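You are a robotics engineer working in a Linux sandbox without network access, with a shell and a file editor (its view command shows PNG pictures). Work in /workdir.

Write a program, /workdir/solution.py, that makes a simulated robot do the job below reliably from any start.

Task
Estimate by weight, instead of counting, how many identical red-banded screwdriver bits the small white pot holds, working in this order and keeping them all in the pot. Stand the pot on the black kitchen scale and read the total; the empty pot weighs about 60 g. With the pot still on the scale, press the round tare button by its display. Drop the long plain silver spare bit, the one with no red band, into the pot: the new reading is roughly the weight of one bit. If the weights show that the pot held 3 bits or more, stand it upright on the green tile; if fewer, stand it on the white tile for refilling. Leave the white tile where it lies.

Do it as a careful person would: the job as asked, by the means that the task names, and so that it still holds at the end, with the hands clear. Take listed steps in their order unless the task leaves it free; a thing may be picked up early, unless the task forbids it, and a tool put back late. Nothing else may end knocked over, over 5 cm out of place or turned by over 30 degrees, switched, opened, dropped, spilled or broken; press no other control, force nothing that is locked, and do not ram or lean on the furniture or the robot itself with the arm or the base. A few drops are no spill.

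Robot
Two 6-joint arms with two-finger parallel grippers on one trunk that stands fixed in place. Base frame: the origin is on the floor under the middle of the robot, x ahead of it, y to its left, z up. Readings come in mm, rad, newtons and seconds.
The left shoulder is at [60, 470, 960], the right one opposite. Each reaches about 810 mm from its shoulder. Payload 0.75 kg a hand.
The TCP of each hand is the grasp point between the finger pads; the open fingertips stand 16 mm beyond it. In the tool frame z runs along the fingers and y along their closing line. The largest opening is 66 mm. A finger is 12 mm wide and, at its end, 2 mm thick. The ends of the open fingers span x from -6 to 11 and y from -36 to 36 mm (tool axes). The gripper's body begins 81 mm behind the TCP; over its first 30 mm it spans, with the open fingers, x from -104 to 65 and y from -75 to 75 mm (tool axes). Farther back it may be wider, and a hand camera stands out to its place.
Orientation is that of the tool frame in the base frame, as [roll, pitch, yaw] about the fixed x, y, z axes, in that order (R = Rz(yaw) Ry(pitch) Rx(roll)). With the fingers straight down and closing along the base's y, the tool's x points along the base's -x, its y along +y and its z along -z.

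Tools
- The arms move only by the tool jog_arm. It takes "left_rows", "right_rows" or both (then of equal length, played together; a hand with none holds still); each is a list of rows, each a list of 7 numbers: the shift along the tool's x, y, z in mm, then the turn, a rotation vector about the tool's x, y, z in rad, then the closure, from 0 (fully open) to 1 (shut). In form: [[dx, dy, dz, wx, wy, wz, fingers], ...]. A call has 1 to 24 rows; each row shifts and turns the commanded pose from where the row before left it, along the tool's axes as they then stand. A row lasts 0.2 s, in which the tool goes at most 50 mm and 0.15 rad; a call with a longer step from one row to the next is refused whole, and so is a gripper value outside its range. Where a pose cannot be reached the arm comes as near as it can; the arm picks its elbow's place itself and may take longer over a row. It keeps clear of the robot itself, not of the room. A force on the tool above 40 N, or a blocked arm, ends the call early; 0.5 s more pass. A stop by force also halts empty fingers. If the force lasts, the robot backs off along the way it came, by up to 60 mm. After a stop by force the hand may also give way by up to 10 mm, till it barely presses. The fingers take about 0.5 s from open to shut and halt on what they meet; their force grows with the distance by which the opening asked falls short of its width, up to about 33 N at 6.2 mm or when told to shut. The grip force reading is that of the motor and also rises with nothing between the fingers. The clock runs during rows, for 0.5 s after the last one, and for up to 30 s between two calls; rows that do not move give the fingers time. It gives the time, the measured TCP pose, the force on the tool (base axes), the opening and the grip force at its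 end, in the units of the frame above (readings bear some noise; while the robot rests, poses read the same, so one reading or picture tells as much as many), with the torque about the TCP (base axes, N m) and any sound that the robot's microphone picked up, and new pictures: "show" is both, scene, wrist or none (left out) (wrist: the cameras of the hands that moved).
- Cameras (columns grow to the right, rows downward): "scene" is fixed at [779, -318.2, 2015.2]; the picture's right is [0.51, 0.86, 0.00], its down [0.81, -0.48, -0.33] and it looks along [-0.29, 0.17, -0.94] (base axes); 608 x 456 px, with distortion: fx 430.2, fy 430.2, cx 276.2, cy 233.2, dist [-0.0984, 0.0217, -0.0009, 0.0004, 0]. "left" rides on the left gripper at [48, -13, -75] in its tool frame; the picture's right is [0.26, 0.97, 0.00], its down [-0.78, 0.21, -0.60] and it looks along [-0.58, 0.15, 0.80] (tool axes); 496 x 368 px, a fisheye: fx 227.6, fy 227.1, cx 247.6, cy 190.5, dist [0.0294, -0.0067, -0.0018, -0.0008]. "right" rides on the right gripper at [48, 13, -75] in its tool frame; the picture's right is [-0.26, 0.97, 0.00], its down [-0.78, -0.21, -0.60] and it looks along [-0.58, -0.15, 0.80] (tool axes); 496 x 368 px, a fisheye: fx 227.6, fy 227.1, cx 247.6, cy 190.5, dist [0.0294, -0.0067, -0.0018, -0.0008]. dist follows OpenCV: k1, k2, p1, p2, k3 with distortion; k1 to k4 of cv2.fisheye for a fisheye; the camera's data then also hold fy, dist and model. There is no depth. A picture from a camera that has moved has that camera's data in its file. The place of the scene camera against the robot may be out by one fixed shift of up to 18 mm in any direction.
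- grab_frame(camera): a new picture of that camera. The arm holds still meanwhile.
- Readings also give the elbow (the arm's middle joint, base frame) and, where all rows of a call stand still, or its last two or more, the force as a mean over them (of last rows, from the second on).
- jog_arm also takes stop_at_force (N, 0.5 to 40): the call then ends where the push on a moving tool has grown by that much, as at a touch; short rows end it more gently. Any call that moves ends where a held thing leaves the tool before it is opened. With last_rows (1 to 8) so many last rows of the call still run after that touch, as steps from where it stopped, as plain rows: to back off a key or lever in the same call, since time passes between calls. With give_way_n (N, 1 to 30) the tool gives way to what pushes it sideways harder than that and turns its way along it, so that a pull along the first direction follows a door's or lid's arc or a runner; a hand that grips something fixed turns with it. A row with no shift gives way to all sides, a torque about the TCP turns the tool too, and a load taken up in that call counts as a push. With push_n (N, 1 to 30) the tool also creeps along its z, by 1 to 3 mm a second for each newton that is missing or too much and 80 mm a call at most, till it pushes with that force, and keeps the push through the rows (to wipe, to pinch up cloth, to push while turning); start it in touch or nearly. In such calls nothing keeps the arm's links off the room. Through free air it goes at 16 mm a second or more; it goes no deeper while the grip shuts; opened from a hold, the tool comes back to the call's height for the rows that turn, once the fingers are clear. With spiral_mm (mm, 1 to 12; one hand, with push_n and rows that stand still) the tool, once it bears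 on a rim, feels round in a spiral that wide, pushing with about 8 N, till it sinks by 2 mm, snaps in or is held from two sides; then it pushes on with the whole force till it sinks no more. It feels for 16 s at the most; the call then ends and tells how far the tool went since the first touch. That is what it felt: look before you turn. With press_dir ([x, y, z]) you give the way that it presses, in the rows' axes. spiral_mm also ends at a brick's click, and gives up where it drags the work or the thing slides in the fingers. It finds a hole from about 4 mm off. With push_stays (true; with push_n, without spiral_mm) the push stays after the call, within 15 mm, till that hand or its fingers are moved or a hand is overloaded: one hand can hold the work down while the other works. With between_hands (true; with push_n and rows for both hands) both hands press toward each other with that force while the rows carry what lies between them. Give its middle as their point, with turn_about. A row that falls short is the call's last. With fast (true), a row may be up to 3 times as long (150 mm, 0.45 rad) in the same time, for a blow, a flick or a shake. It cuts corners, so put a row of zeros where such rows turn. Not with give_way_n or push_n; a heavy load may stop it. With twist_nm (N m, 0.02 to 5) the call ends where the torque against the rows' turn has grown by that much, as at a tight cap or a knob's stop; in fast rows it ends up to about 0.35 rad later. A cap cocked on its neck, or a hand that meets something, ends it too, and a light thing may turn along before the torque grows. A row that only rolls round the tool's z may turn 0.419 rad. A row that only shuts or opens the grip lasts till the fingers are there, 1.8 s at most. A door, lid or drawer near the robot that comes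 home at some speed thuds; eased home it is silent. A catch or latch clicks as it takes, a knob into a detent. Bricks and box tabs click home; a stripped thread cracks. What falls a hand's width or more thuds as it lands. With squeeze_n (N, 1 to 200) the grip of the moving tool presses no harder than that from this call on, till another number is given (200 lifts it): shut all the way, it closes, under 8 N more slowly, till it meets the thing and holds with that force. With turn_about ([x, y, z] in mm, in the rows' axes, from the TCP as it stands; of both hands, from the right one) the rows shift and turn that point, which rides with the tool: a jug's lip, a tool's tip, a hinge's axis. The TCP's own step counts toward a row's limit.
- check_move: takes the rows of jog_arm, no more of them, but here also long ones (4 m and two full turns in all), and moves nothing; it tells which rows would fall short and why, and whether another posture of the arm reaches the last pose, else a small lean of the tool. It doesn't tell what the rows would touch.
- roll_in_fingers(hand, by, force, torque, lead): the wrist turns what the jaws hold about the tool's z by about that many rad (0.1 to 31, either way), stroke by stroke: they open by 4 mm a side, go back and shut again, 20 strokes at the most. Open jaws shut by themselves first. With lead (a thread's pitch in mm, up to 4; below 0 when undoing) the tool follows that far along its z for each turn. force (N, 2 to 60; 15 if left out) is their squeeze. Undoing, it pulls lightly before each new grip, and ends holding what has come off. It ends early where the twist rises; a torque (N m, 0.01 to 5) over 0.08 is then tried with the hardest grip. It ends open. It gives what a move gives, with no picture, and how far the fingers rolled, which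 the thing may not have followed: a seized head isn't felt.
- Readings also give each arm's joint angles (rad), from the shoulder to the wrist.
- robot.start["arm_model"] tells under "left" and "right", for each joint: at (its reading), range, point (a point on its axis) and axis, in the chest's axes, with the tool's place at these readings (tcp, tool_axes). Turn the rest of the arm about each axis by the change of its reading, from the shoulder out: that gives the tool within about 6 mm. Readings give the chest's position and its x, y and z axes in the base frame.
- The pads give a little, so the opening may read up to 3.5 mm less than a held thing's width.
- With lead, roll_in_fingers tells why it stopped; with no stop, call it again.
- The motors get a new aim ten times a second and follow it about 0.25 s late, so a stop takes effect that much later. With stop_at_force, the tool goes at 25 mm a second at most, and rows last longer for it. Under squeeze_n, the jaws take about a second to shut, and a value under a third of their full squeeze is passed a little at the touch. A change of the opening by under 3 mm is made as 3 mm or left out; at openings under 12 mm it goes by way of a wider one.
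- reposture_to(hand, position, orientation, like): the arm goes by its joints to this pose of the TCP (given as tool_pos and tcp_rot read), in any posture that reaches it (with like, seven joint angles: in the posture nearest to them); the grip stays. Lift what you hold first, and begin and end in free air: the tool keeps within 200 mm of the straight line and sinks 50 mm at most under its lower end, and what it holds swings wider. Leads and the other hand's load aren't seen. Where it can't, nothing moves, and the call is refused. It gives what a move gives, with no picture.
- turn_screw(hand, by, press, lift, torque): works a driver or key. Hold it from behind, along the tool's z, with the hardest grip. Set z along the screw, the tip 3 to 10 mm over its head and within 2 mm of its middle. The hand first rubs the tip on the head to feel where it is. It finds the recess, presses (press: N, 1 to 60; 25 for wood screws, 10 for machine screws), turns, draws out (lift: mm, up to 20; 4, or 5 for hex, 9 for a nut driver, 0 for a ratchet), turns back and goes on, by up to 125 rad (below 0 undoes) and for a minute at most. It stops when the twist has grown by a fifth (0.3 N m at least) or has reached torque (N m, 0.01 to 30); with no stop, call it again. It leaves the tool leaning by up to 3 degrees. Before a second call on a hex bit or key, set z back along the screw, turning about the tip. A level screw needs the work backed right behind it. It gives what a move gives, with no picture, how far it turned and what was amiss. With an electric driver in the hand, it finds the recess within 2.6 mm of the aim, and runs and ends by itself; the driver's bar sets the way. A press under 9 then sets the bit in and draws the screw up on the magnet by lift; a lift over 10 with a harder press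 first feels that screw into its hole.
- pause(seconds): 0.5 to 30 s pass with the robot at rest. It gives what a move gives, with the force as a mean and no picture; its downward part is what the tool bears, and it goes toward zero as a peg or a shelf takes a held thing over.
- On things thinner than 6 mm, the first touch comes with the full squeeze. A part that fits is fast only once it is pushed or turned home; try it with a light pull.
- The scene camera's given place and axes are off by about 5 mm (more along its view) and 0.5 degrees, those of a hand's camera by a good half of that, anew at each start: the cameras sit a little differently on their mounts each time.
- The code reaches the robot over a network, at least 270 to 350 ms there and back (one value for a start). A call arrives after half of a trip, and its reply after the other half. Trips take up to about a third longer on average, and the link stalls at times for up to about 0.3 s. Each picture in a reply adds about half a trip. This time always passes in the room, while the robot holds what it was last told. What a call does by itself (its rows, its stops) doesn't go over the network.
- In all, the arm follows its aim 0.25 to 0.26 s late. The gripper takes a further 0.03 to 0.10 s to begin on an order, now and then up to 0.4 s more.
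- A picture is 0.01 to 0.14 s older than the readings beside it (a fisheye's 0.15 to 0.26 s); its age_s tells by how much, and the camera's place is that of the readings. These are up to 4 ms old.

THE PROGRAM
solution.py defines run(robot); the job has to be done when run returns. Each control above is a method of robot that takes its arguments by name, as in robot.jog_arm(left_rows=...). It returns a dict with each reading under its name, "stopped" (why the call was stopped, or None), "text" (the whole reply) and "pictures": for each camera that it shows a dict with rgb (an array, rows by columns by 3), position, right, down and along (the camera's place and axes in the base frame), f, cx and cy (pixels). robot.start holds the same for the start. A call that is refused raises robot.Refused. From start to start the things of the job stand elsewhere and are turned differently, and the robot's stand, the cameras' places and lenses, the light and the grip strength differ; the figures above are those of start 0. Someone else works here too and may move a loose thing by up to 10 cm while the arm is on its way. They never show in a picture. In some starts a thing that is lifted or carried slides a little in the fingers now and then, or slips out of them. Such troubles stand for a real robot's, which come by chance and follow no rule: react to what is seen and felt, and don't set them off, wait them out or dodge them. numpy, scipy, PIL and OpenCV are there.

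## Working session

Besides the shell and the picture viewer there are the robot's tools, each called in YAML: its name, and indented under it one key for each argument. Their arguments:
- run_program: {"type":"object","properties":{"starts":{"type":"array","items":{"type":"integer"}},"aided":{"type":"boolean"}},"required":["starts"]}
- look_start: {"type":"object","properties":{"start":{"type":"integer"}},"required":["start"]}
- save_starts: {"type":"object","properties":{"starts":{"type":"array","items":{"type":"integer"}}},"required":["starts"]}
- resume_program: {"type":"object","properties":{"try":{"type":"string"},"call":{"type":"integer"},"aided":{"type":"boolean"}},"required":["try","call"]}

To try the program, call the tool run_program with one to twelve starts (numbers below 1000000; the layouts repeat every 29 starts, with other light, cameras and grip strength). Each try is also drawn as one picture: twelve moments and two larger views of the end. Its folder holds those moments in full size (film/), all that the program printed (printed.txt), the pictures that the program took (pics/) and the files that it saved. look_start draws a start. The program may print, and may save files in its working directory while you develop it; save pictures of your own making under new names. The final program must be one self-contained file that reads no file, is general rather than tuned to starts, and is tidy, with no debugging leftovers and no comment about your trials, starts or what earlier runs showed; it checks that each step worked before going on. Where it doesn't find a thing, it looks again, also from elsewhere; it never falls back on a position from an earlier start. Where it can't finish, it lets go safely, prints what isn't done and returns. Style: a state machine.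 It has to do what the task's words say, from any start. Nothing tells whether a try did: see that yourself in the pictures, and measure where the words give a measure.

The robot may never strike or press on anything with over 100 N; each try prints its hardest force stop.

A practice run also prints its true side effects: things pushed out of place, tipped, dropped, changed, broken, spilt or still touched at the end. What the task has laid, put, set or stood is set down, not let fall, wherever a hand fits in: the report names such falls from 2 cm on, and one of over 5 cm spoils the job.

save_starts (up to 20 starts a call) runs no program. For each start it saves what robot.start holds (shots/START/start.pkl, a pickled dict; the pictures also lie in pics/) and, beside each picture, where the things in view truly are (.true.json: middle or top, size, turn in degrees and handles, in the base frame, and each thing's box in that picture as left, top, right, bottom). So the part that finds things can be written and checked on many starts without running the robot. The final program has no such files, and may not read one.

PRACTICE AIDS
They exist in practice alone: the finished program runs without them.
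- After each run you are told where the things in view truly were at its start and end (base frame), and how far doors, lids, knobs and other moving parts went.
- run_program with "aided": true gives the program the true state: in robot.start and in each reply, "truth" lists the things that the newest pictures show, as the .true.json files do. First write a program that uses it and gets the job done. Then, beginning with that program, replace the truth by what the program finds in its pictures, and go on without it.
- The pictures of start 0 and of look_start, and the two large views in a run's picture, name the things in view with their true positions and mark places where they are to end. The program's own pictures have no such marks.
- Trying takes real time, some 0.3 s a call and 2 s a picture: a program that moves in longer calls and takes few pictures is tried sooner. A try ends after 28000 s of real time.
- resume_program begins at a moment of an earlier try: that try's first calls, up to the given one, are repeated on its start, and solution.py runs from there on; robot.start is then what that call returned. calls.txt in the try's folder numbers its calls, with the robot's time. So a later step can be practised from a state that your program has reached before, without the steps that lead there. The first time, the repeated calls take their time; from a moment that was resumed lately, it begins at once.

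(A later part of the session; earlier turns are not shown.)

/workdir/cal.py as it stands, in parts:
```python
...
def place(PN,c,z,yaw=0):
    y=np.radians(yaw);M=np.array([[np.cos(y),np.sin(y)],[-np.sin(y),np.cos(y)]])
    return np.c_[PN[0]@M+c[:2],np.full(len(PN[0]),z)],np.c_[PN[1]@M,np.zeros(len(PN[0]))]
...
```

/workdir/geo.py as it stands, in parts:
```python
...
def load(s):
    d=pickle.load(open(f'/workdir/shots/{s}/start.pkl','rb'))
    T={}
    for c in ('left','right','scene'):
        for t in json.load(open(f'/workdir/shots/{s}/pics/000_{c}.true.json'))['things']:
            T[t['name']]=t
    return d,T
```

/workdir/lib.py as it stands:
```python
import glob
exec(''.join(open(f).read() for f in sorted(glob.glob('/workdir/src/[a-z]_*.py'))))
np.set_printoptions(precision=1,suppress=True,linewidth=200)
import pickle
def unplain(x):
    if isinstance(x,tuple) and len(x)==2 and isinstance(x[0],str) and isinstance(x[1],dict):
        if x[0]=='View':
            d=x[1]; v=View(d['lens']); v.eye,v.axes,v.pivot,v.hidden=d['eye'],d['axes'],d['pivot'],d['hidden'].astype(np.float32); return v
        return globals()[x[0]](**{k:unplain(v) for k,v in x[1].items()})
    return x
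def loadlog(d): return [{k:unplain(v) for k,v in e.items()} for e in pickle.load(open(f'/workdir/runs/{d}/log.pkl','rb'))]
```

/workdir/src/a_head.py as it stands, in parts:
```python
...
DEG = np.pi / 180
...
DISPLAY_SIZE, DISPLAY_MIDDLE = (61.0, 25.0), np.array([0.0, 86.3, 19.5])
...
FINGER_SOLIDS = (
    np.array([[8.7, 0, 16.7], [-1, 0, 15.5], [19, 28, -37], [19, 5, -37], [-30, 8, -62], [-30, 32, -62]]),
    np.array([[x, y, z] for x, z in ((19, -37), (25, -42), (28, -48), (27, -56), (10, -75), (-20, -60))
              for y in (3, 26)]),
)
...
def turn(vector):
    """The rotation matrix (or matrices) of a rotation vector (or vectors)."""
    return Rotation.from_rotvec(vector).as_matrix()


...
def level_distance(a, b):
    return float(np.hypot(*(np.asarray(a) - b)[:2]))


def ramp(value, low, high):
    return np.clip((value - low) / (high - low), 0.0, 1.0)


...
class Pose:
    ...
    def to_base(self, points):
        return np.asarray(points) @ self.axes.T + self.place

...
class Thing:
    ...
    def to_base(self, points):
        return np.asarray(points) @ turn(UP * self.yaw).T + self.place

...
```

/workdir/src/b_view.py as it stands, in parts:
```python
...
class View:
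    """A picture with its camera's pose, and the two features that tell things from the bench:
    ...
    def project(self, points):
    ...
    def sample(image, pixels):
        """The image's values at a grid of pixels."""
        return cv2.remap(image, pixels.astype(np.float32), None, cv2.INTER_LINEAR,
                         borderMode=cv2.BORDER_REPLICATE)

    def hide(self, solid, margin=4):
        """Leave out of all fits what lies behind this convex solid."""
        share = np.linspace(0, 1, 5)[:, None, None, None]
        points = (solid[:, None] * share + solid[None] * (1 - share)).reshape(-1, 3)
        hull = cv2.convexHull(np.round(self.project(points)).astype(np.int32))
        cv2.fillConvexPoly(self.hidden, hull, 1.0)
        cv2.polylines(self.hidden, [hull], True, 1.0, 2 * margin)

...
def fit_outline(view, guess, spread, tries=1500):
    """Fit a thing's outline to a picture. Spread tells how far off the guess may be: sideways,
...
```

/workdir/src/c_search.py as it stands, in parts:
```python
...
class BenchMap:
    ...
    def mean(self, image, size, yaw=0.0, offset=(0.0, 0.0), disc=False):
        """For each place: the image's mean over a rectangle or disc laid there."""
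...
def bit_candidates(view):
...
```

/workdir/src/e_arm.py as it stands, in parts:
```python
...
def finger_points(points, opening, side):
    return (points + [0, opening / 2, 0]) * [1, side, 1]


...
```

run_program:
  starts: [17,0,7]
  aided: true

```text
start 17: the program crashed; ended at 12 s after 6 calls; force stops 0; side effects: none; picture: runs/006_start17/film.png
truly, at the start (base frame, mm): glue pot middle [656.0, -268.0, 885.0], turned -52.0 degrees; kitchen scale pan top [620.0, -85.0, 878.0], turned 180.0 degrees; kitchen scale tare button middle [565.0, 19.0, 879.0], slid to -0.0 (shut 0.0, open 2.0); long driver bit middle [523.0, -419.0, 863.0], turned 137.0 degrees; green subway tile middle [608.0, 210.0, 864.0], turned 151.0 degrees; white subway tile middle [602.0, -608.0, 864.0], turned -179.0 degrees; driver bit middle [644.0, -271.0, 873.0], turned -52.0 degrees; driver bit middle [653.0, -265.0, 873.0], turned -52.0 degrees; kitchen scale middle [620.0, -67.0, 869.0], turned 180.0 degrees; driver bit middle [662.0, -258.0, 873.0], turned -52.0 degrees
truly, at the end (base frame, mm): glue pot middle [656.0, -268.0, 885.0], turned -52.0 degrees; kitchen scale pan top [620.0, -85.0, 878.0], turned 180.0 degrees; kitchen scale tare button middle [565.0, 19.0, 879.0], slid to -0.0 (shut 0.0, open 2.0); long driver bit middle [523.0, -419.0, 863.0], turned 137.0 degrees; green subway tile middle [608.0, 210.0, 864.0], turned 151.0 degrees; white subway tile middle [602.0, -608.0, 864.0], turned -179.0 degrees; kitchen scale middle [620.0, -67.0, 869.0], turned 180.0 degrees; driver bit middle [662.0, -258.0, 873.0], turned -52.0 degrees; driver bit middle [653.0, -265.0, 873.0], turned -52.0 degrees; trim bench middle drawer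 middle [681.0, -100.0, 719.0], slid to 0.0 (shut 0.0, open 360.0); driver bit middle [644.0, -271.0, 873.0], turned -52.0 degrees; blue pipe stub middle [820.0, 170.0, 905.0], turned -90.0 degrees; maple rail middle [850.0, -130.0, 869.0], turned -90.0 degrees; plastic glue scraper middle [920.0, 30.0, 867.0], turned 0.0 degrees; trim bench left drawer middle [681.0, 327.0, 719.0], slid to 0.0 (shut 0.0, open 360.0); patched panel middle [620.0, 430.0, 869.0], turned -90.0 degrees
truly, parts that move: kitchen scale tare button slides from 0 (shut) to 2 (open) mm: -0 at the start, -0 to -0 on the way, -0 at the end; trim bench middle drawer slides from 0 (shut) to 360 (open) mm: 0 at the start, 0 to 0 on the way, 0 at the end; trim bench left drawer slides from 0 (shut) to 360 (open) mm: 0 at the start, 0 to 0 on the way, 0 at the end
inf
Traceback (most recent call last):
  File "solution.py", line 739, in run
    try: go(robot)
         ~~^^^^^^^
  File "solution.py", line 746, in go
    L.opening=40.; L.travel(g.back(40)); L.move(g.shifted(8*UP)); print(L.lower_to_touch(g)); L.ease()
                   ~~~~~~~~^^^^^^^^^^^^
  File "solution.py", line 596, in travel
    self.move(self.lifted(self.pose), self.lifted(goal), step=FAST)
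    ~~~~~~~~~^^^^^^^^^^^^^^^^^^^^^^^^^^^^^^^^^^^^^^^^^^^^^^^^^^^^^^
  File "solution.py", line 571, in move
    joints = self.inverse(Pose(pose.place, pose.axes @ self.misread.T), joints)
  File "solution.py", line 491, in inverse
    raise Setback(f"the {self.name} arm cannot reach there")
<run_path>.Setback: the left arm cannot reach there

start 0: the program ran to its end; ended at 77 s after 66 calls; force stops 0; side effects: none; picture: runs/006_start0/film.png
truly, at the start (base frame, mm): glue pot middle [608.0, -70.0, 885.0], turned -51.0 degrees; kitchen scale pan top [620.0, 115.0, 878.0], turned 180.0 degrees; kitchen scale tare button middle [565.0, 219.0, 879.0], slid to -0.0 (shut 0.0, open 2.0); long driver bit middle [532.0, -221.0, 863.0], turned 104.0 degrees; green subway tile middle [632.0, 408.0, 864.0], turned 65.0 degrees; white subway tile middle [624.0, -375.0, 864.0], turned -8.0 degrees; kitchen scale middle [620.0, 133.0, 869.0], turned 180.0 degrees; driver bit middle [597.0, -73.0, 873.0], turned -51.0 degrees; driver bit middle [605.0, -66.0, 873.0], turned -51.0 degrees; driver bit middle [614.0, -60.0, 873.0], turned -51.0 degrees
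truly, at the end (base frame, mm): glue pot middle [608.0, -70.0, 885.0], turned -51.0 degrees; kitchen scale pan top [620.0, 115.0, 878.0], turned 180.0 degrees; kitchen scale tare button middle [565.0, 219.0, 879.0], slid to -0.0 (shut 0.0, open 2.0); long driver bit middle [532.0, -221.0, 863.0], turned 104.0 degrees; green subway tile middle [632.0, 408.0, 864.0], turned 65.0 degrees; white subway tile middle [624.0, -375.0, 864.0], turned -8.0 degrees
truly, parts that move: kitchen scale tare button slides from 0 (shut) to 2 (open) mm: -0 at the start, -0 to -0 on the way, -0 at the end; trim bench middle drawer slides from 0 (shut) to 360 (open) mm: 0 at the start, 0 to 0 on the way, 0 at the end; trim bench right drawer slides from 0 (shut) to 360 (open) mm: 0 at the start, 0 to 0 on the way, 0 at the end
8.758935679598993
-8.42356471926314

start 7: the program ran to its end; ended at 79 s after 66 calls; force stops 0; side effects: none; picture: runs/006_start7/film.png
truly, at the start (base frame, mm): glue pot middle [567.0, -33.0, 885.0], turned 179.0 degrees; kitchen scale pan top [620.0, 114.0, 878.0], turned 180.0 degrees; kitchen scale tare button middle [565.0, 218.0, 879.0], slid to -0.0 (shut 0.0, open 2.0); long driver bit middle [536.0, -185.0, 863.0], turned -143.0 degrees; green subway tile middle [622.0, 335.0, 864.0], turned 95.0 degrees; white subway tile middle [686.0, -412.0, 864.0], turned 71.0 degrees; kitchen scale middle [620.0, 132.0, 869.0], turned 180.0 degrees; driver bit middle [572.0, -22.0, 873.0], turned 179.0 degrees; driver bit middle [572.0, -33.0, 873.0], turned 179.0 degrees; driver bit middle [571.0, -44.0, 873.0], turned 179.0 degrees
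truly, at the end (base frame, mm): glue pot middle [567.0, -33.0, 885.0], turned 179.0 degrees; kitchen scale pan top [620.0, 114.0, 878.0], turned 180.0 degrees; kitchen scale tare button middle [566.0, 218.0, 879.0], slid to -0.0 (shut 0.0, open 2.0); long driver bit middle [536.0, -185.0, 863.0], turned -143.0 degrees; green subway tile middle [622.0, 335.0, 864.0], turned 95.0 degrees; white subway tile middle [686.0, -412.0, 864.0], turned 71.0 degrees; patched panel middle [620.0, 630.0, 869.0], turned -90.0 degrees
truly, parts that move: kitchen scale tare button slides from 0 (shut) to 2 (open) mm: -0 at the start, -0 to -0 on the way, -0 at the end; trim bench middle drawer slides from 0 (shut) to 360 (open) mm: 0 at the start, 0 to 0 on the way, 0 at the end; trim bench left drawer slides from 0 (shut) to 360 (open) mm: 0 at the start, 0 to 0 on the way, 0 at the end
9.208974536199644
-4.0626695660103
```

```bash
cd /workdir; cat > ocr1.py <<'E'
from lib import *
from PIL import Image,ImageDraw
import sys
ims=[]
for d in sys.argv[1:]:
    for e in loadlog(d):
        v=e['view']; f=fit_outline(v,e['thing'],(4,4,1*DEG,1*DEG),400)
        a,b=np.meshgrid(np.arange(-35,35,.33),np.arange(-15,15,.33))
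        P=f.thing.to_base(DISPLAY_MIDDLE+np.stack([-a,b,0*a],-1))
        P=(P-v.pivot)@turn(f.camera_turn)+v.pivot
        ims.append(cv2.remap(v.rgb,v.project(P).astype(np.float32),None,cv2.INTER_CUBIC).clip(0,255).astype(np.uint8))
while len(ims)%7: ims.append(0*ims[0])
Image.fromarray(np.vstack([np.hstack(ims[i:i+7]) for i in range(0,len(ims),7)])).save('/tmp/a.png')
E
python ocr1.py 006_start0 006_start7
```

```text
(no output)
```

View /tmp/a.png

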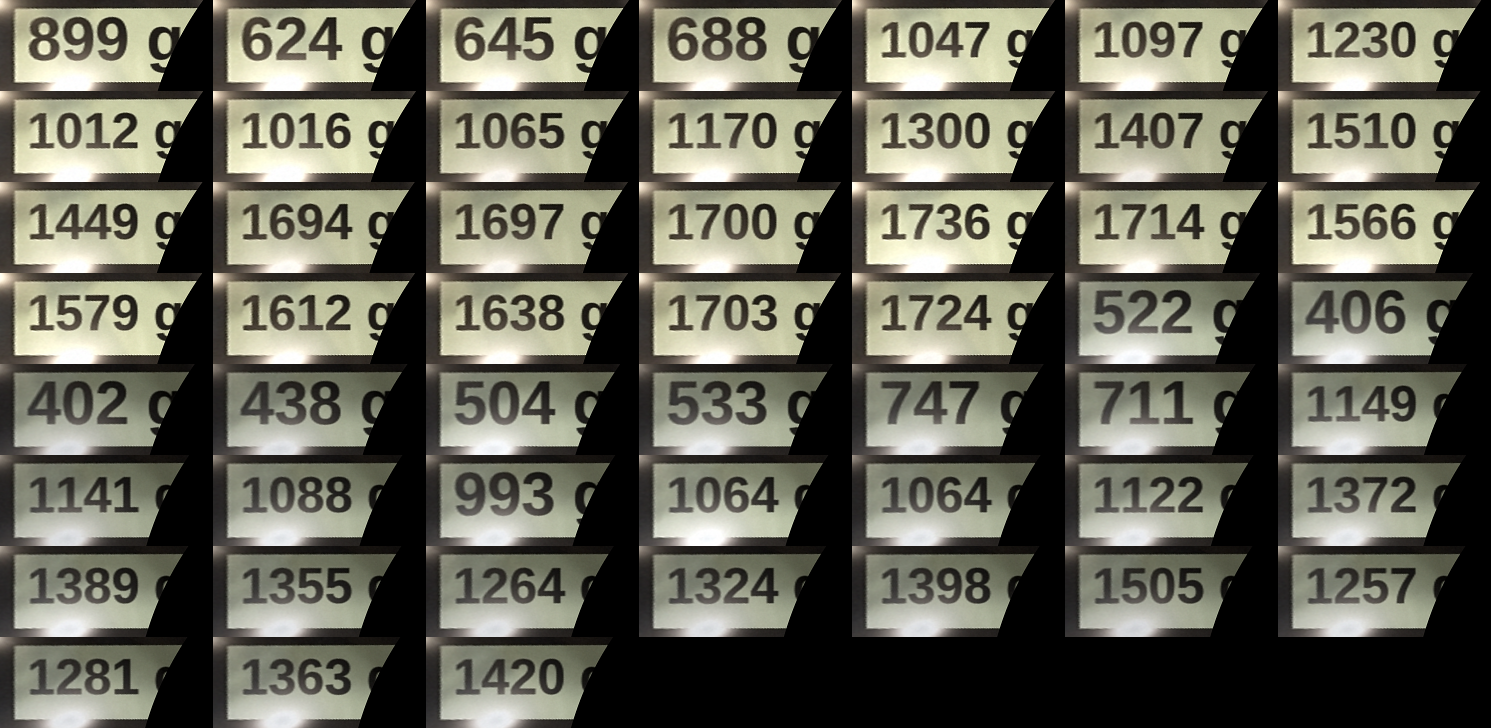

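```bash
cd /workdir; cat > ocr2.py <<'E'
from lib import *
from PIL import Image
import json
lab={'006_start0':'899 624 645 688 1047 1097 1230 1012 1016 1065 1170 1300 1407 1510 1449 1694 1697 1700 1736 1714 1566 1579 1612 1638 1703 1724'.split(),
'006_start7':'522 406 402 438 504 533 747 711 1149 1141 1088 993 1064 1064 1122 1372 1389 1355 1264 1324 1398 1505 1257 1281 1363 1420'.split()}
ST=.2
def rect(v,f):
    a,b=np.meshgrid(np.arange(-30,30.01,ST),np.arange(-12,12.01,ST))
    P=f.thing.to_base(DISPLAY_MIDDLE+np.stack([-a,b,0*a],-1)); P=(P-v.pivot)@turn(f.camera_turn)+v.pivot
    g=cv2.remap(v.rgb.mean(2),v.project(P).astype(np.float32),None,cv2.INTER_CUBIC)
    k=cv2.getStructuringElement(cv2.MORPH_ELLIPSE,(31,31)); bg=cv2.GaussianBlur(cv2.morphologyEx(g,cv2.MORPH_CLOSE,k),(0,0),3)
    ink=(bg-g).clip(0); top=cv2.GaussianBlur(cv2.dilate(ink,k),(0,0),4)
    return ink/np.maximum(top,20)
S=[]
for d,ls in lab.items():
    for e,l in zip(loadlog(d),ls):
        if '11' in l: continue
        v=e['view']; f=fit_outline(v,e['thing'],(4,4,1*DEG,1*DEG),400); S.append([rect(v,f),l,None])
# cell grid in em
U,V=np.meshgrid((np.arange(40)+.5)*.556/40,-.75+(np.arange(60)+.5)*.556/40)
def cells(ink,l,p):
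    x0,y0,em,sh,sl=p
    return [cv2.remap(ink,((x0+em*(U+.556*k)+sh*em*V+30)/ST).astype(np.float32),((y0+em*V+sl*em*(U+.556*k-1)+12)/ST).astype(np.float32),None,cv2.INTER_LINEAR) for k in range(len(l))]
for s in S: s[2]=np.array([-26.3,4.9,20.3,0,0] if len(s[1])==3 else [-26.2,4.2,16.7,0,0])
for it in range(4):
    G={c:[] for c in '0123456789'}
    for ink,l,p in S:
        for c,x in zip(l,cells(ink,l,p)): G[c].append(x)
    G={c:np.median(G[c],0) for c in G}
    for s in S:
        f=lambda p:np.concatenate([cv2.GaussianBlur(x-G[c],(0,0),1.5).ravel() for c,x in zip(s[1],cells(s[0],s[1],p))])
        s[2]=least_squares(lambda z:f(z-100),s[2]+100,diff_step=[1e-3,1e-3,1e-3,1e-4,1e-4],max_nfev=10).x-100
    for n in(3,4): print(n,np.round(np.mean([s[2] for s in S if len(s[1])==n],0),2).tolist(),np.round(np.std([s[2] for s in S if len(s[1])==n],0),2).tolist())
M=np.hstack([G[c] for c in '0123456789']); pickle.dump(G,open('glyph.pkl','wb'))
def pic(f):
    d=json.load(open(f+'.json')); d['rgb']=np.array(Image.open(f+'.png').convert('RGB')); return d
o=[]
for n in('041_right','051_left','067_left','096_right'):
    v=View(pic('runs/005_start1/pics/'+n)); f=fit_outline(v,Thing('scale',np.array([620,-36,860.])),(6,6,1*DEG,3*DEG)); o.append(rect(v,f))
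pickle.dump(o,open('gs.pkl','wb'))
A=cv2.resize(M,None,fx=3,fy=3,interpolation=cv2.INTER_NEAREST); B=np.hstack(o)[:,:1200]
Image.fromarray((255-255*np.vstack([A,B]).clip(0,1)).astype(np.uint8)).save('/tmp/a.png')
E
python ocr2.py
```

```text
3 [-26.18, 5.17, 20.26, 0.0, -0.0] [0.04, 0.02, 0.02, 0.0, 0.0]
4 [-26.19, 4.2, 16.7, 0.0, -0.0] [0.02, 0.01, 0.01, 0.0, 0.0]
3 [-26.16, 5.18, 20.25, 0.0, -0.0] [0.04, 0.02, 0.02, 0.0, 0.0]
4 [-26.19, 4.2, 16.7, 0.0, -0.0] [0.02, 0.01, 0.01, 0.0, 0.0]
3 [-26.16, 5.18, 20.26, 0.0, -0.0] [0.04, 0.02, 0.02, 0.0, 0.0]
4 [-26.18, 4.2, 16.7, 0.0, -0.0] [0.02, 0.01, 0.01, 0.0, 0.0]
3 [-26.16, 5.18, 20.26, 0.0, -0.0] [0.04, 0.02, 0.02, 0.0, 0.0]
4 [-26.18, 4.2, 16.7, 0.0, -0.0] [0.02, 0.01, 0.01, 0.0, 0.0]
```

View /tmp/a.png

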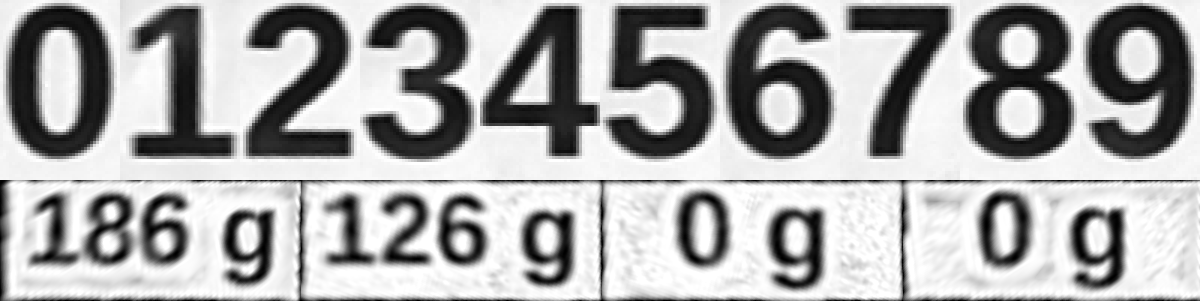

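```bash
cd /workdir; cat > ocr3.py <<'E'
from lib import *
G=pickle.load(open('glyph.pkl','rb')); o=pickle.load(open('gs.pkl','rb')); ST=.2
U,V=np.meshgrid((np.arange(44)+.5)*.556/40,-.75+(np.arange(72)+.5)*.556/40)
def cell(ink,p): return cv2.remap(ink,((p[0]+p[2]*U+30)/ST).astype(np.float32),((p[1]+p[2]*V+12)/ST).astype(np.float32),None,cv2.INTER_LINEAR)
gs=[]
for ink,l in zip(o,('186','126','0','0')):
    # fit the digits and a g of the first sample
    em=20.26 if len(l)==3 else 21.7; w=.556*len(l)+.889
    T=np.hstack([G[c] for c in l]); UU,VV=np.meshgrid((np.arange(40*len(l))+.5)*.556/40,-.75+(np.arange(60)+.5)*.556/40)
    f=lambda p:(cv2.remap(ink,((p[0]+p[2]*UU+30)/ST).astype(np.float32),((p[1]+p[2]*VV+12)/ST).astype(np.float32),None,cv2.INTER_LINEAR)-cv2.GaussianBlur(T,(0,0),2)*1.1).ravel()
    p=least_squares(lambda z:f(z-100),np.array([-w*em/2,.255*em,em])+100,diff_step=1e-3).x-100; print(p,-w*p[2]/2)
    gs.append(cell(ink,[p[0]+p[2]*(w-.611),p[1],p[2]]))
ref=gs[1]
for i in (0,2,3):
    W=np.eye(2,3,dtype=np.float32); cv2.findTransformECC(ref,gs[i],W,cv2.MOTION_TRANSLATION); gs[i]=cv2.warpAffine(gs[i],W,(44,72),flags=cv2.INTER_LINEAR|cv2.WARP_INVERSE_MAP)
g=ramp(np.mean(gs,0),.38,.75)
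M=np.hstack([np.vstack([ramp(G[c],.15,.8),np.zeros((12,40))]) for c in '0123456789']+[g])[2:70]
M=M.reshape(17,4,111,4).mean((1,3))
for r in M: print('    "'+''.join(' .+#'[int(round(3*x))] for x in r)+'",')
E
python ocr3.py
```

```text
[-24.8   5.3  20. ] -25.620586988952386
[-25.8   5.4  20.1] -25.713445798900022
[-15.6   5.9  21.5] -15.530979643824319
[-15.6   5.7  21.5] -15.52005971982697
    "  .+##+.     .##+     +####+    +####.       +##.  +######+   .+###+  .########.  +####+    +###+.             ",
    " .######.   +###+    +######+  +######+     +###.  +######+  .######. .########. +##++##+  +######.            ",
    " +#+  +#+  +#++#+   .##+  +## .##+  +##    .####.  +#+       +#+  +#+       +##  ##+  +## .##+  +#+            ",
    " ##.  .##  +. +#+    ++   +## ...   +##    +#.##.  ##.       ##.            ##.  ##.  .## .##.  .##   .+#+..+. ",
    ".##.  .##     +#+         +##       +#+   .#+ ##.  ##++++.  .## ...        +#+   +#+  +#+ .##   .##. .##+.+##+ ",
    ".##.  .##.    +#+        +##.    .+##+   .## .##.  #######+ .##+####.     .##.    +####+  .##.  +##. +#+   ##+ ",
    ".##.  .##.    +#+       +##+     .###.   +#. .##.  ##+..### .###..###     ##+    .######.  +##+####. ##.   +#+ ",
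    ".##.  .##.    +#+      +##.       ..##+ .#+  .##.       .##..##.  .##.   .##    .##.  +##   +###+##. ##    .#+ ",
    ".##.  .##     +#+     +##.          .##.+########+       ##..##.  .##.   +#+    .##   .##.      .##  ##.   +#+ ",
    " ##+  +##     +#+    +##.     .##   .##.+#########.++   .##. ##+  .##.  .##+    +##   .##. .+   +##  ##.   +#+ ",
    " +##.+##.  ...##+.. .###+++++ .##+..###      .##.  ###..###  +##+.###   .##.    .##+  +##  ##+.+##.  +##. .##+ ",
    "  +####+   ########..########. +######.      .##.  .######.   +#####.   .##.     +######.  .#####+    +###+##+ ",
    "   .++.    .+++++++..++++++++   .++++.        ++    .+++.      .++.     .++       .+++.     .+++.      ... +#+ ",
    "                                                                                                           +#. ",
    "                                                                                                     .##. +##  ",
    "                                                                                                      +####+.  ",
    "                                                                                                        ..     ",
```

```bash
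cd /workdir; { cat <<'E'


# ---------------------------------------------------------------------------------------------
# Reading the display

# The display's type, at 18 cells to the em: ten cells to a digit, five to a space.
GLYPHS = np.array([[" .+#".index(cell) / 3 for cell in row] for row in (
E
python ocr3.py | grep '"'; cat <<'E'
)], np.float32)
INK_STEP = 0.4                      # mm a pixel of the display's redrawn picture


def display_ink(view, fit):
    """The display seen square on, 1 for ink and 0 for none, and the size of a camera pixel in it."""
    along, down = np.meshgrid(np.arange(-29.0, 29.1, INK_STEP), np.arange(-11.4, 11.5, INK_STEP))
    points = fit.thing.to_base(DISPLAY_MIDDLE + np.stack([-along, down, 0 * along], -1))
    pixels = view.project((points - view.pivot) @ turn(fit.camera_turn) + view.pivot)
    if view.sample(view.hidden, pixels).mean() > 0.1:
        return None, None
    grey = view.sample(view.rgb.mean(2), pixels)
    disc = cv2.getStructuringElement(cv2.MORPH_ELLIPSE, (17, 17))
    ink = np.maximum(cv2.GaussianBlur(cv2.morphologyEx(grey, cv2.MORPH_CLOSE, disc), (0, 0), 1.5) - grey, 0)
    darkest = cv2.GaussianBlur(cv2.dilate(ink, disc), (0, 0), 3)
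    jacobian = [np.diff(pixels, axis=axis).mean((0, 1)) for axis in (1, 0)]
    return ink / np.maximum(darkest, 0.5 * ink.max() + 1e-6), np.linalg.norm(np.linalg.inv(jacobian), axis=0)


def match_number(ink, count, blur):
    """The number with so many digits that fits the ink best: how well the whole text fits, by
    how much its least certain digit wins, and the number."""
    cells = 10 * count + 16
    cell = min(21.5 / 18, 51.5 / cells) / INK_STEP
    ink = np.pad(ink, 12)
    left, top = ink.shape[1] / 2 - cell * cells / 2, ink.shape[0] / 2 - 8.2 * cell
    drawn, digits, margins = np.zeros_like(ink), "", []
    for slot in range(count + 1):
        shapes = [GLYPHS[:13, 10 * d:10 * d + 10] for d in range(10)] if slot < count else [GLYPHS[:, 100:]]
        x, y = int(round(left + cell * (10 * slot + 5 * (slot == count)))), int(round(top))
        shapes = [cv2.GaussianBlur(cv2.resize(shape, None, fx=cell, fy=cell), (0, 0), blur[0], sigmaY=blur[1])
                  for shape in shapes]
        height, width = shapes[0].shape
        window = ink[y - 4:y + height + 4, x - 5:x + width + 5]
        fits = np.array([cv2.matchTemplate(window, shape, cv2.TM_CCOEFF_NORMED) for shape in shapes])
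        best, row, column = np.unravel_index(fits.argmax(), fits.shape)
        drawn[y - 4 + row:, x - 5 + column:][:height, :width] += shapes[best]
        if slot < count:
            second, first = np.sort(fits.max((1, 2)))[-2:]
            digits += str(best)
            margins.append((1 - second) / (1.02 - first))
    return np.corrcoef(drawn[12:-12, 12:-12].ravel(), ink[12:-12, 12:-12].ravel())[0, 1], min(margins), int(digits)


def read_display(view, fit):
    """The grams that the display shows, or None if they cannot be read for sure."""
    ink, pixel = display_ink(view, fit)
    if ink is None:
        return None
    likeness, margin, grams = max(match_number(ink, count, blur * pixel)
                                  for count in (1, 2, 3) for blur in (0.5, 0.9, 1.3))
    return grams if likeness > 0.75 and margin > 1.25 else None
E
} > src/d_display.py
cat > t_ocr.py <<'E'
from lib import *
from PIL import Image,ImageDraw
import json
def pic(f):
    d=json.load(open(f+'.json')); d['rgb']=np.array(Image.open(f+'.png').convert('RGB')); return d
def show(items,out='/tmp/a.png'):
    ims=[]
    for v,f in items:
        ink,px=display_ink(v,f)
        if ink is None: continue
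        r=max(match_number(ink,c,b*px) for c in(1,2,3) for b in(.5,.9,1.3))
        im=Image.fromarray(np.vstack([255-255*ink.clip(0,1),np.full((14,ink.shape[1]),200)]).astype(np.uint8)); ImageDraw.Draw(im).text((2,ink.shape[0]),'%d  %.2f %.2f px%.1f'%(r[2],r[0],r[1],px.max()*.4),fill=0); ims.append(np.array(im))
    while len(ims)%10: ims.append(0*ims[0])
    Image.fromarray(np.vstack([np.hstack(ims[i:i+10]) for i in range(0,len(ims),10)])).save(out)
if __name__=='__main__':
    I=[]
    for n in('007_right','041_right','048_left','051_left','055_left','067_left','096_right','101_left','105_left','136_left'):
        v=View(pic('runs/005_start1/pics/'+n)); f=fit_outline(v,Thing('scale',np.array([620,-36,860.])),(6,6,1*DEG,3*DEG)); I.append((v,f))
    for d in('006_start0','006_start7'):
        for e in loadlog(d)[:8]:
            v=e['view']; f=fit_outline(v,e['thing'],(4,4,1*DEG,1*DEG),400); v.hidden*=0; I.append((v,f))
    for s,h,cam,T,x,M,q,p,R in pickle.load(open('cal.pkl','rb')):
        v=View(cam); v.pivot=p; P=Pose(p,R)
        for so in FINGER_SOLIDS:
            for sd in(1,-1): v.hide(P.to_base(finger_points(so,66,sd)))
        f=fit_outline(v,Thing('scale',np.r_[np.array(T['kitchen scale pan']['top'])[:2]+[0,18],860.]),(12,6,1*DEG,4*DEG)); I.append((v,f)); print('%.2f/%.2f'%(f.support,f.in_sight),end=' ')
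    show(I)
E
python t_ocr.py
```

```text
0.99/0.56 0.98/0.81 0.99/0.60 0.98/0.76 0.99/0.57 0.98/0.96 1.00/0.68 0.96/0.43 1.00/0.76 1.00/0.84 0.91/0.90 0.99/0.88 0.97/0.83 1.00/0.82 0.89/0.81 0.97/0.80 0.98/0.86 0.98/0.91 1.00/0.43 0.99/0.72 1.00/0.59 1.00/0.52 0.99/0.58 0.99/0.77 0.96/0.71 0.99/0.76 0.97/0.43 0.95/0.81 0.95/0.82 0.92/0.76 0.97/0.80 0.93/0.79 0.87/0.86 0.98/0.75 0.94/0.83 0.99/0.69 0.99/0.65 1.00/0.72 0.99/0.61 0.99/0.62 0.99/0.60 0.99/0.52 0.99/0.60 0.99/0.88 1.00/0.65 0.99/0.81 0.89/0.71 0.92/0.78 0.98/0.90 0.90/0.87 0.92/0.91 0.99/0.95 0.90/0.82 0.98/0.89 0.99/0.48 0.99/0.92 0.99/0.78 1.00/0.66 1.00/0.94 1.00/0.76 0.99/0.73 1.00/0.73 0.93/0.59 1.00/0.94 0.98/0.80 1.00/0.94 0.99/0.71 0.94/0.89 1.00/0.81 0.99/0.87 0.95/0.90 0.88/0.87 Traceback (most recent call last):
  File "/workdir/ocr3.py", line 1, in <module>
    from lib import *
  File "/workdir/lib.py", line 2, in <module>
    exec(''.join(open(f).read() for f in sorted(glob.glob('/workdir/src/[a-z]_*.py'))))
    ~~~~^^^^^^^^^^^^^^^^^^^^^^^^^^^^^^^^^^^^^^^^^^^^^^^^^^^^^^^^^^^^^^^^^^^^^^^^^^^^^^^
  File "<string>", line 434
    GLYPHS = np.array([[" .+#".index(cell) / 3 for cell in row] for row in (
                                                                           ^
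SyntaxError: '(' was never closed
Traceback (most recent call last):
  File "/workdir/t_ocr.py", line 27, in <module>
    show(I)
    ~~~~^^^
  File "/workdir/t_ocr.py", line 11, in show
    r=max(match_number(ink,c,b*px) for c in(1,2,3) for b in(.5,.9,1.3))
  File "/workdir/t_ocr.py", line 11, in <genexpr>
    r=max(match_number(ink,c,b*px) for c in(1,2,3) for b in(.5,.9,1.3))
          ~~~~~~~~~~~~^^^^^^^^^^^^
  File "<string>", line 463, in match_number
IndexError: too many indices for array: array is 1-dimensional, but 2 were indexed
```

View /tmp/a.png

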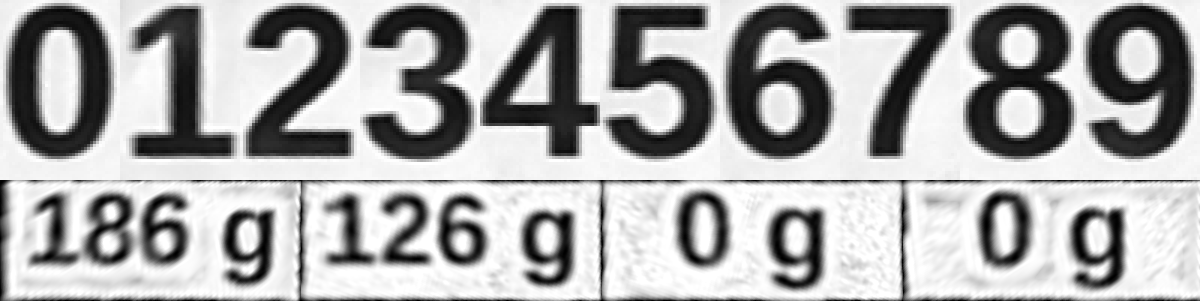

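```bash
cd /workdir; python ocr3.py | grep '"' > /tmp/gl.txt; python - <<'E'
p='/workdir/src/d_display.py'; s=open(p).read()
s=s.replace("for row in (\n","for row in (\n"+open('/tmp/gl.txt').read()); open(p,'w').write(s)
E
python t_ocr.py >/dev/null
```

```text
(no output)
```

View /tmp/a.png

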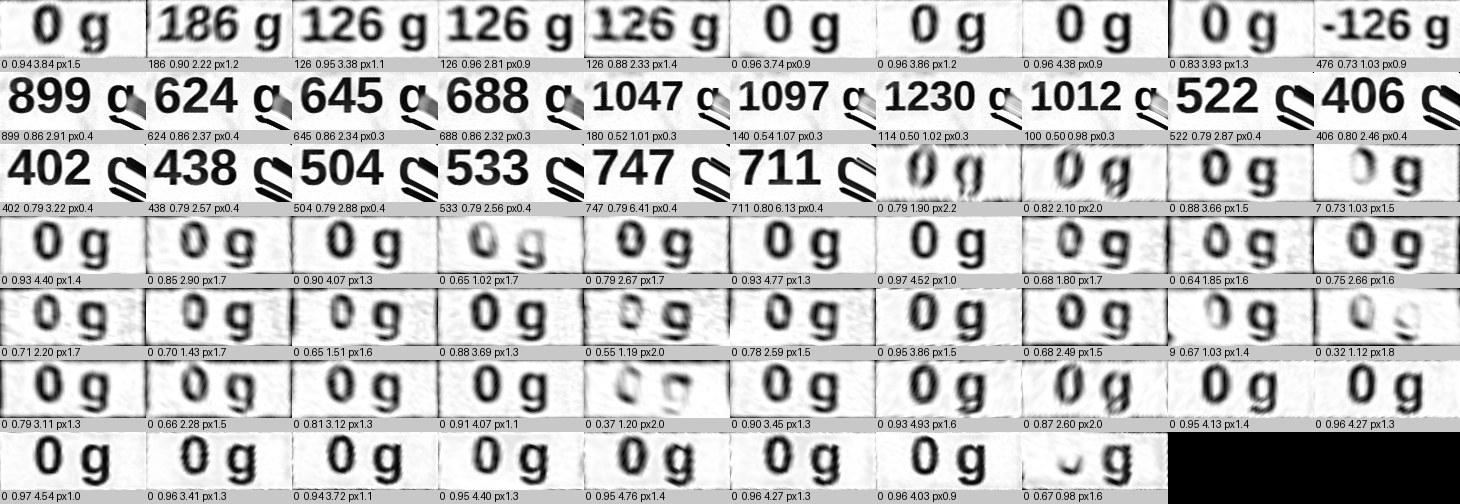

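```bash
cd /workdir; sed -i 's/drawn\[12:-12, 12:-12\].ravel(), ink\[12:-12, 12:-12\].ravel()/drawn[15:-15, 18:-18].ravel(), ink[15:-15, 18:-18].ravel()/; s/margin > 1.25/margin > 1.5/' src/d_display.py
cat > t_bit.py <<'E'
from lib import *
from geo import load
from PIL import Image,ImageDraw
ims=[]
for s in range(40):
    S,T=load(s); v=View(S['pictures']['scene']); T={**load(s%29)[1],**T}
    c=np.r_[T['long driver bit']['centre'][:2],860.] if 'long driver bit' in T else np.zeros(3)
    C=bit_candidates(v)[:3]
    for sc,t in C+[(0,Thing('bit',c,T.get('long driver bit',{}).get('yaw',0)*DEG))]:
        f=fit_outline(v,t,(3,1,4*DEG,0),400)
        a,b=np.meshgrid(np.arange(-45,45,1.),np.arange(-30,30,1.))
        im=Image.fromarray(v.sample(v.rgb,v.project(f.thing.to_base(np.stack([a,b,0*a+3],-1)))).astype(np.uint8))
        ImageDraw.Draw(im).text((1,0),'%d %.2f %.2f'%(s,sc,f.support),fill=(0,255,0) if level_distance(t.place,c)<35 else (0,0,255)); ImageDraw.Draw(im).text((1,48),'%d %d'%tuple(t.place[:2]),fill=0); ims.append(np.array(im))
Image.fromarray(np.vstack([np.hstack(ims[i:i+16]) for i in range(0,len(ims),16)])).save('/tmp/a.png')
E
python t_bit.py
```

```text
(no output)
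```

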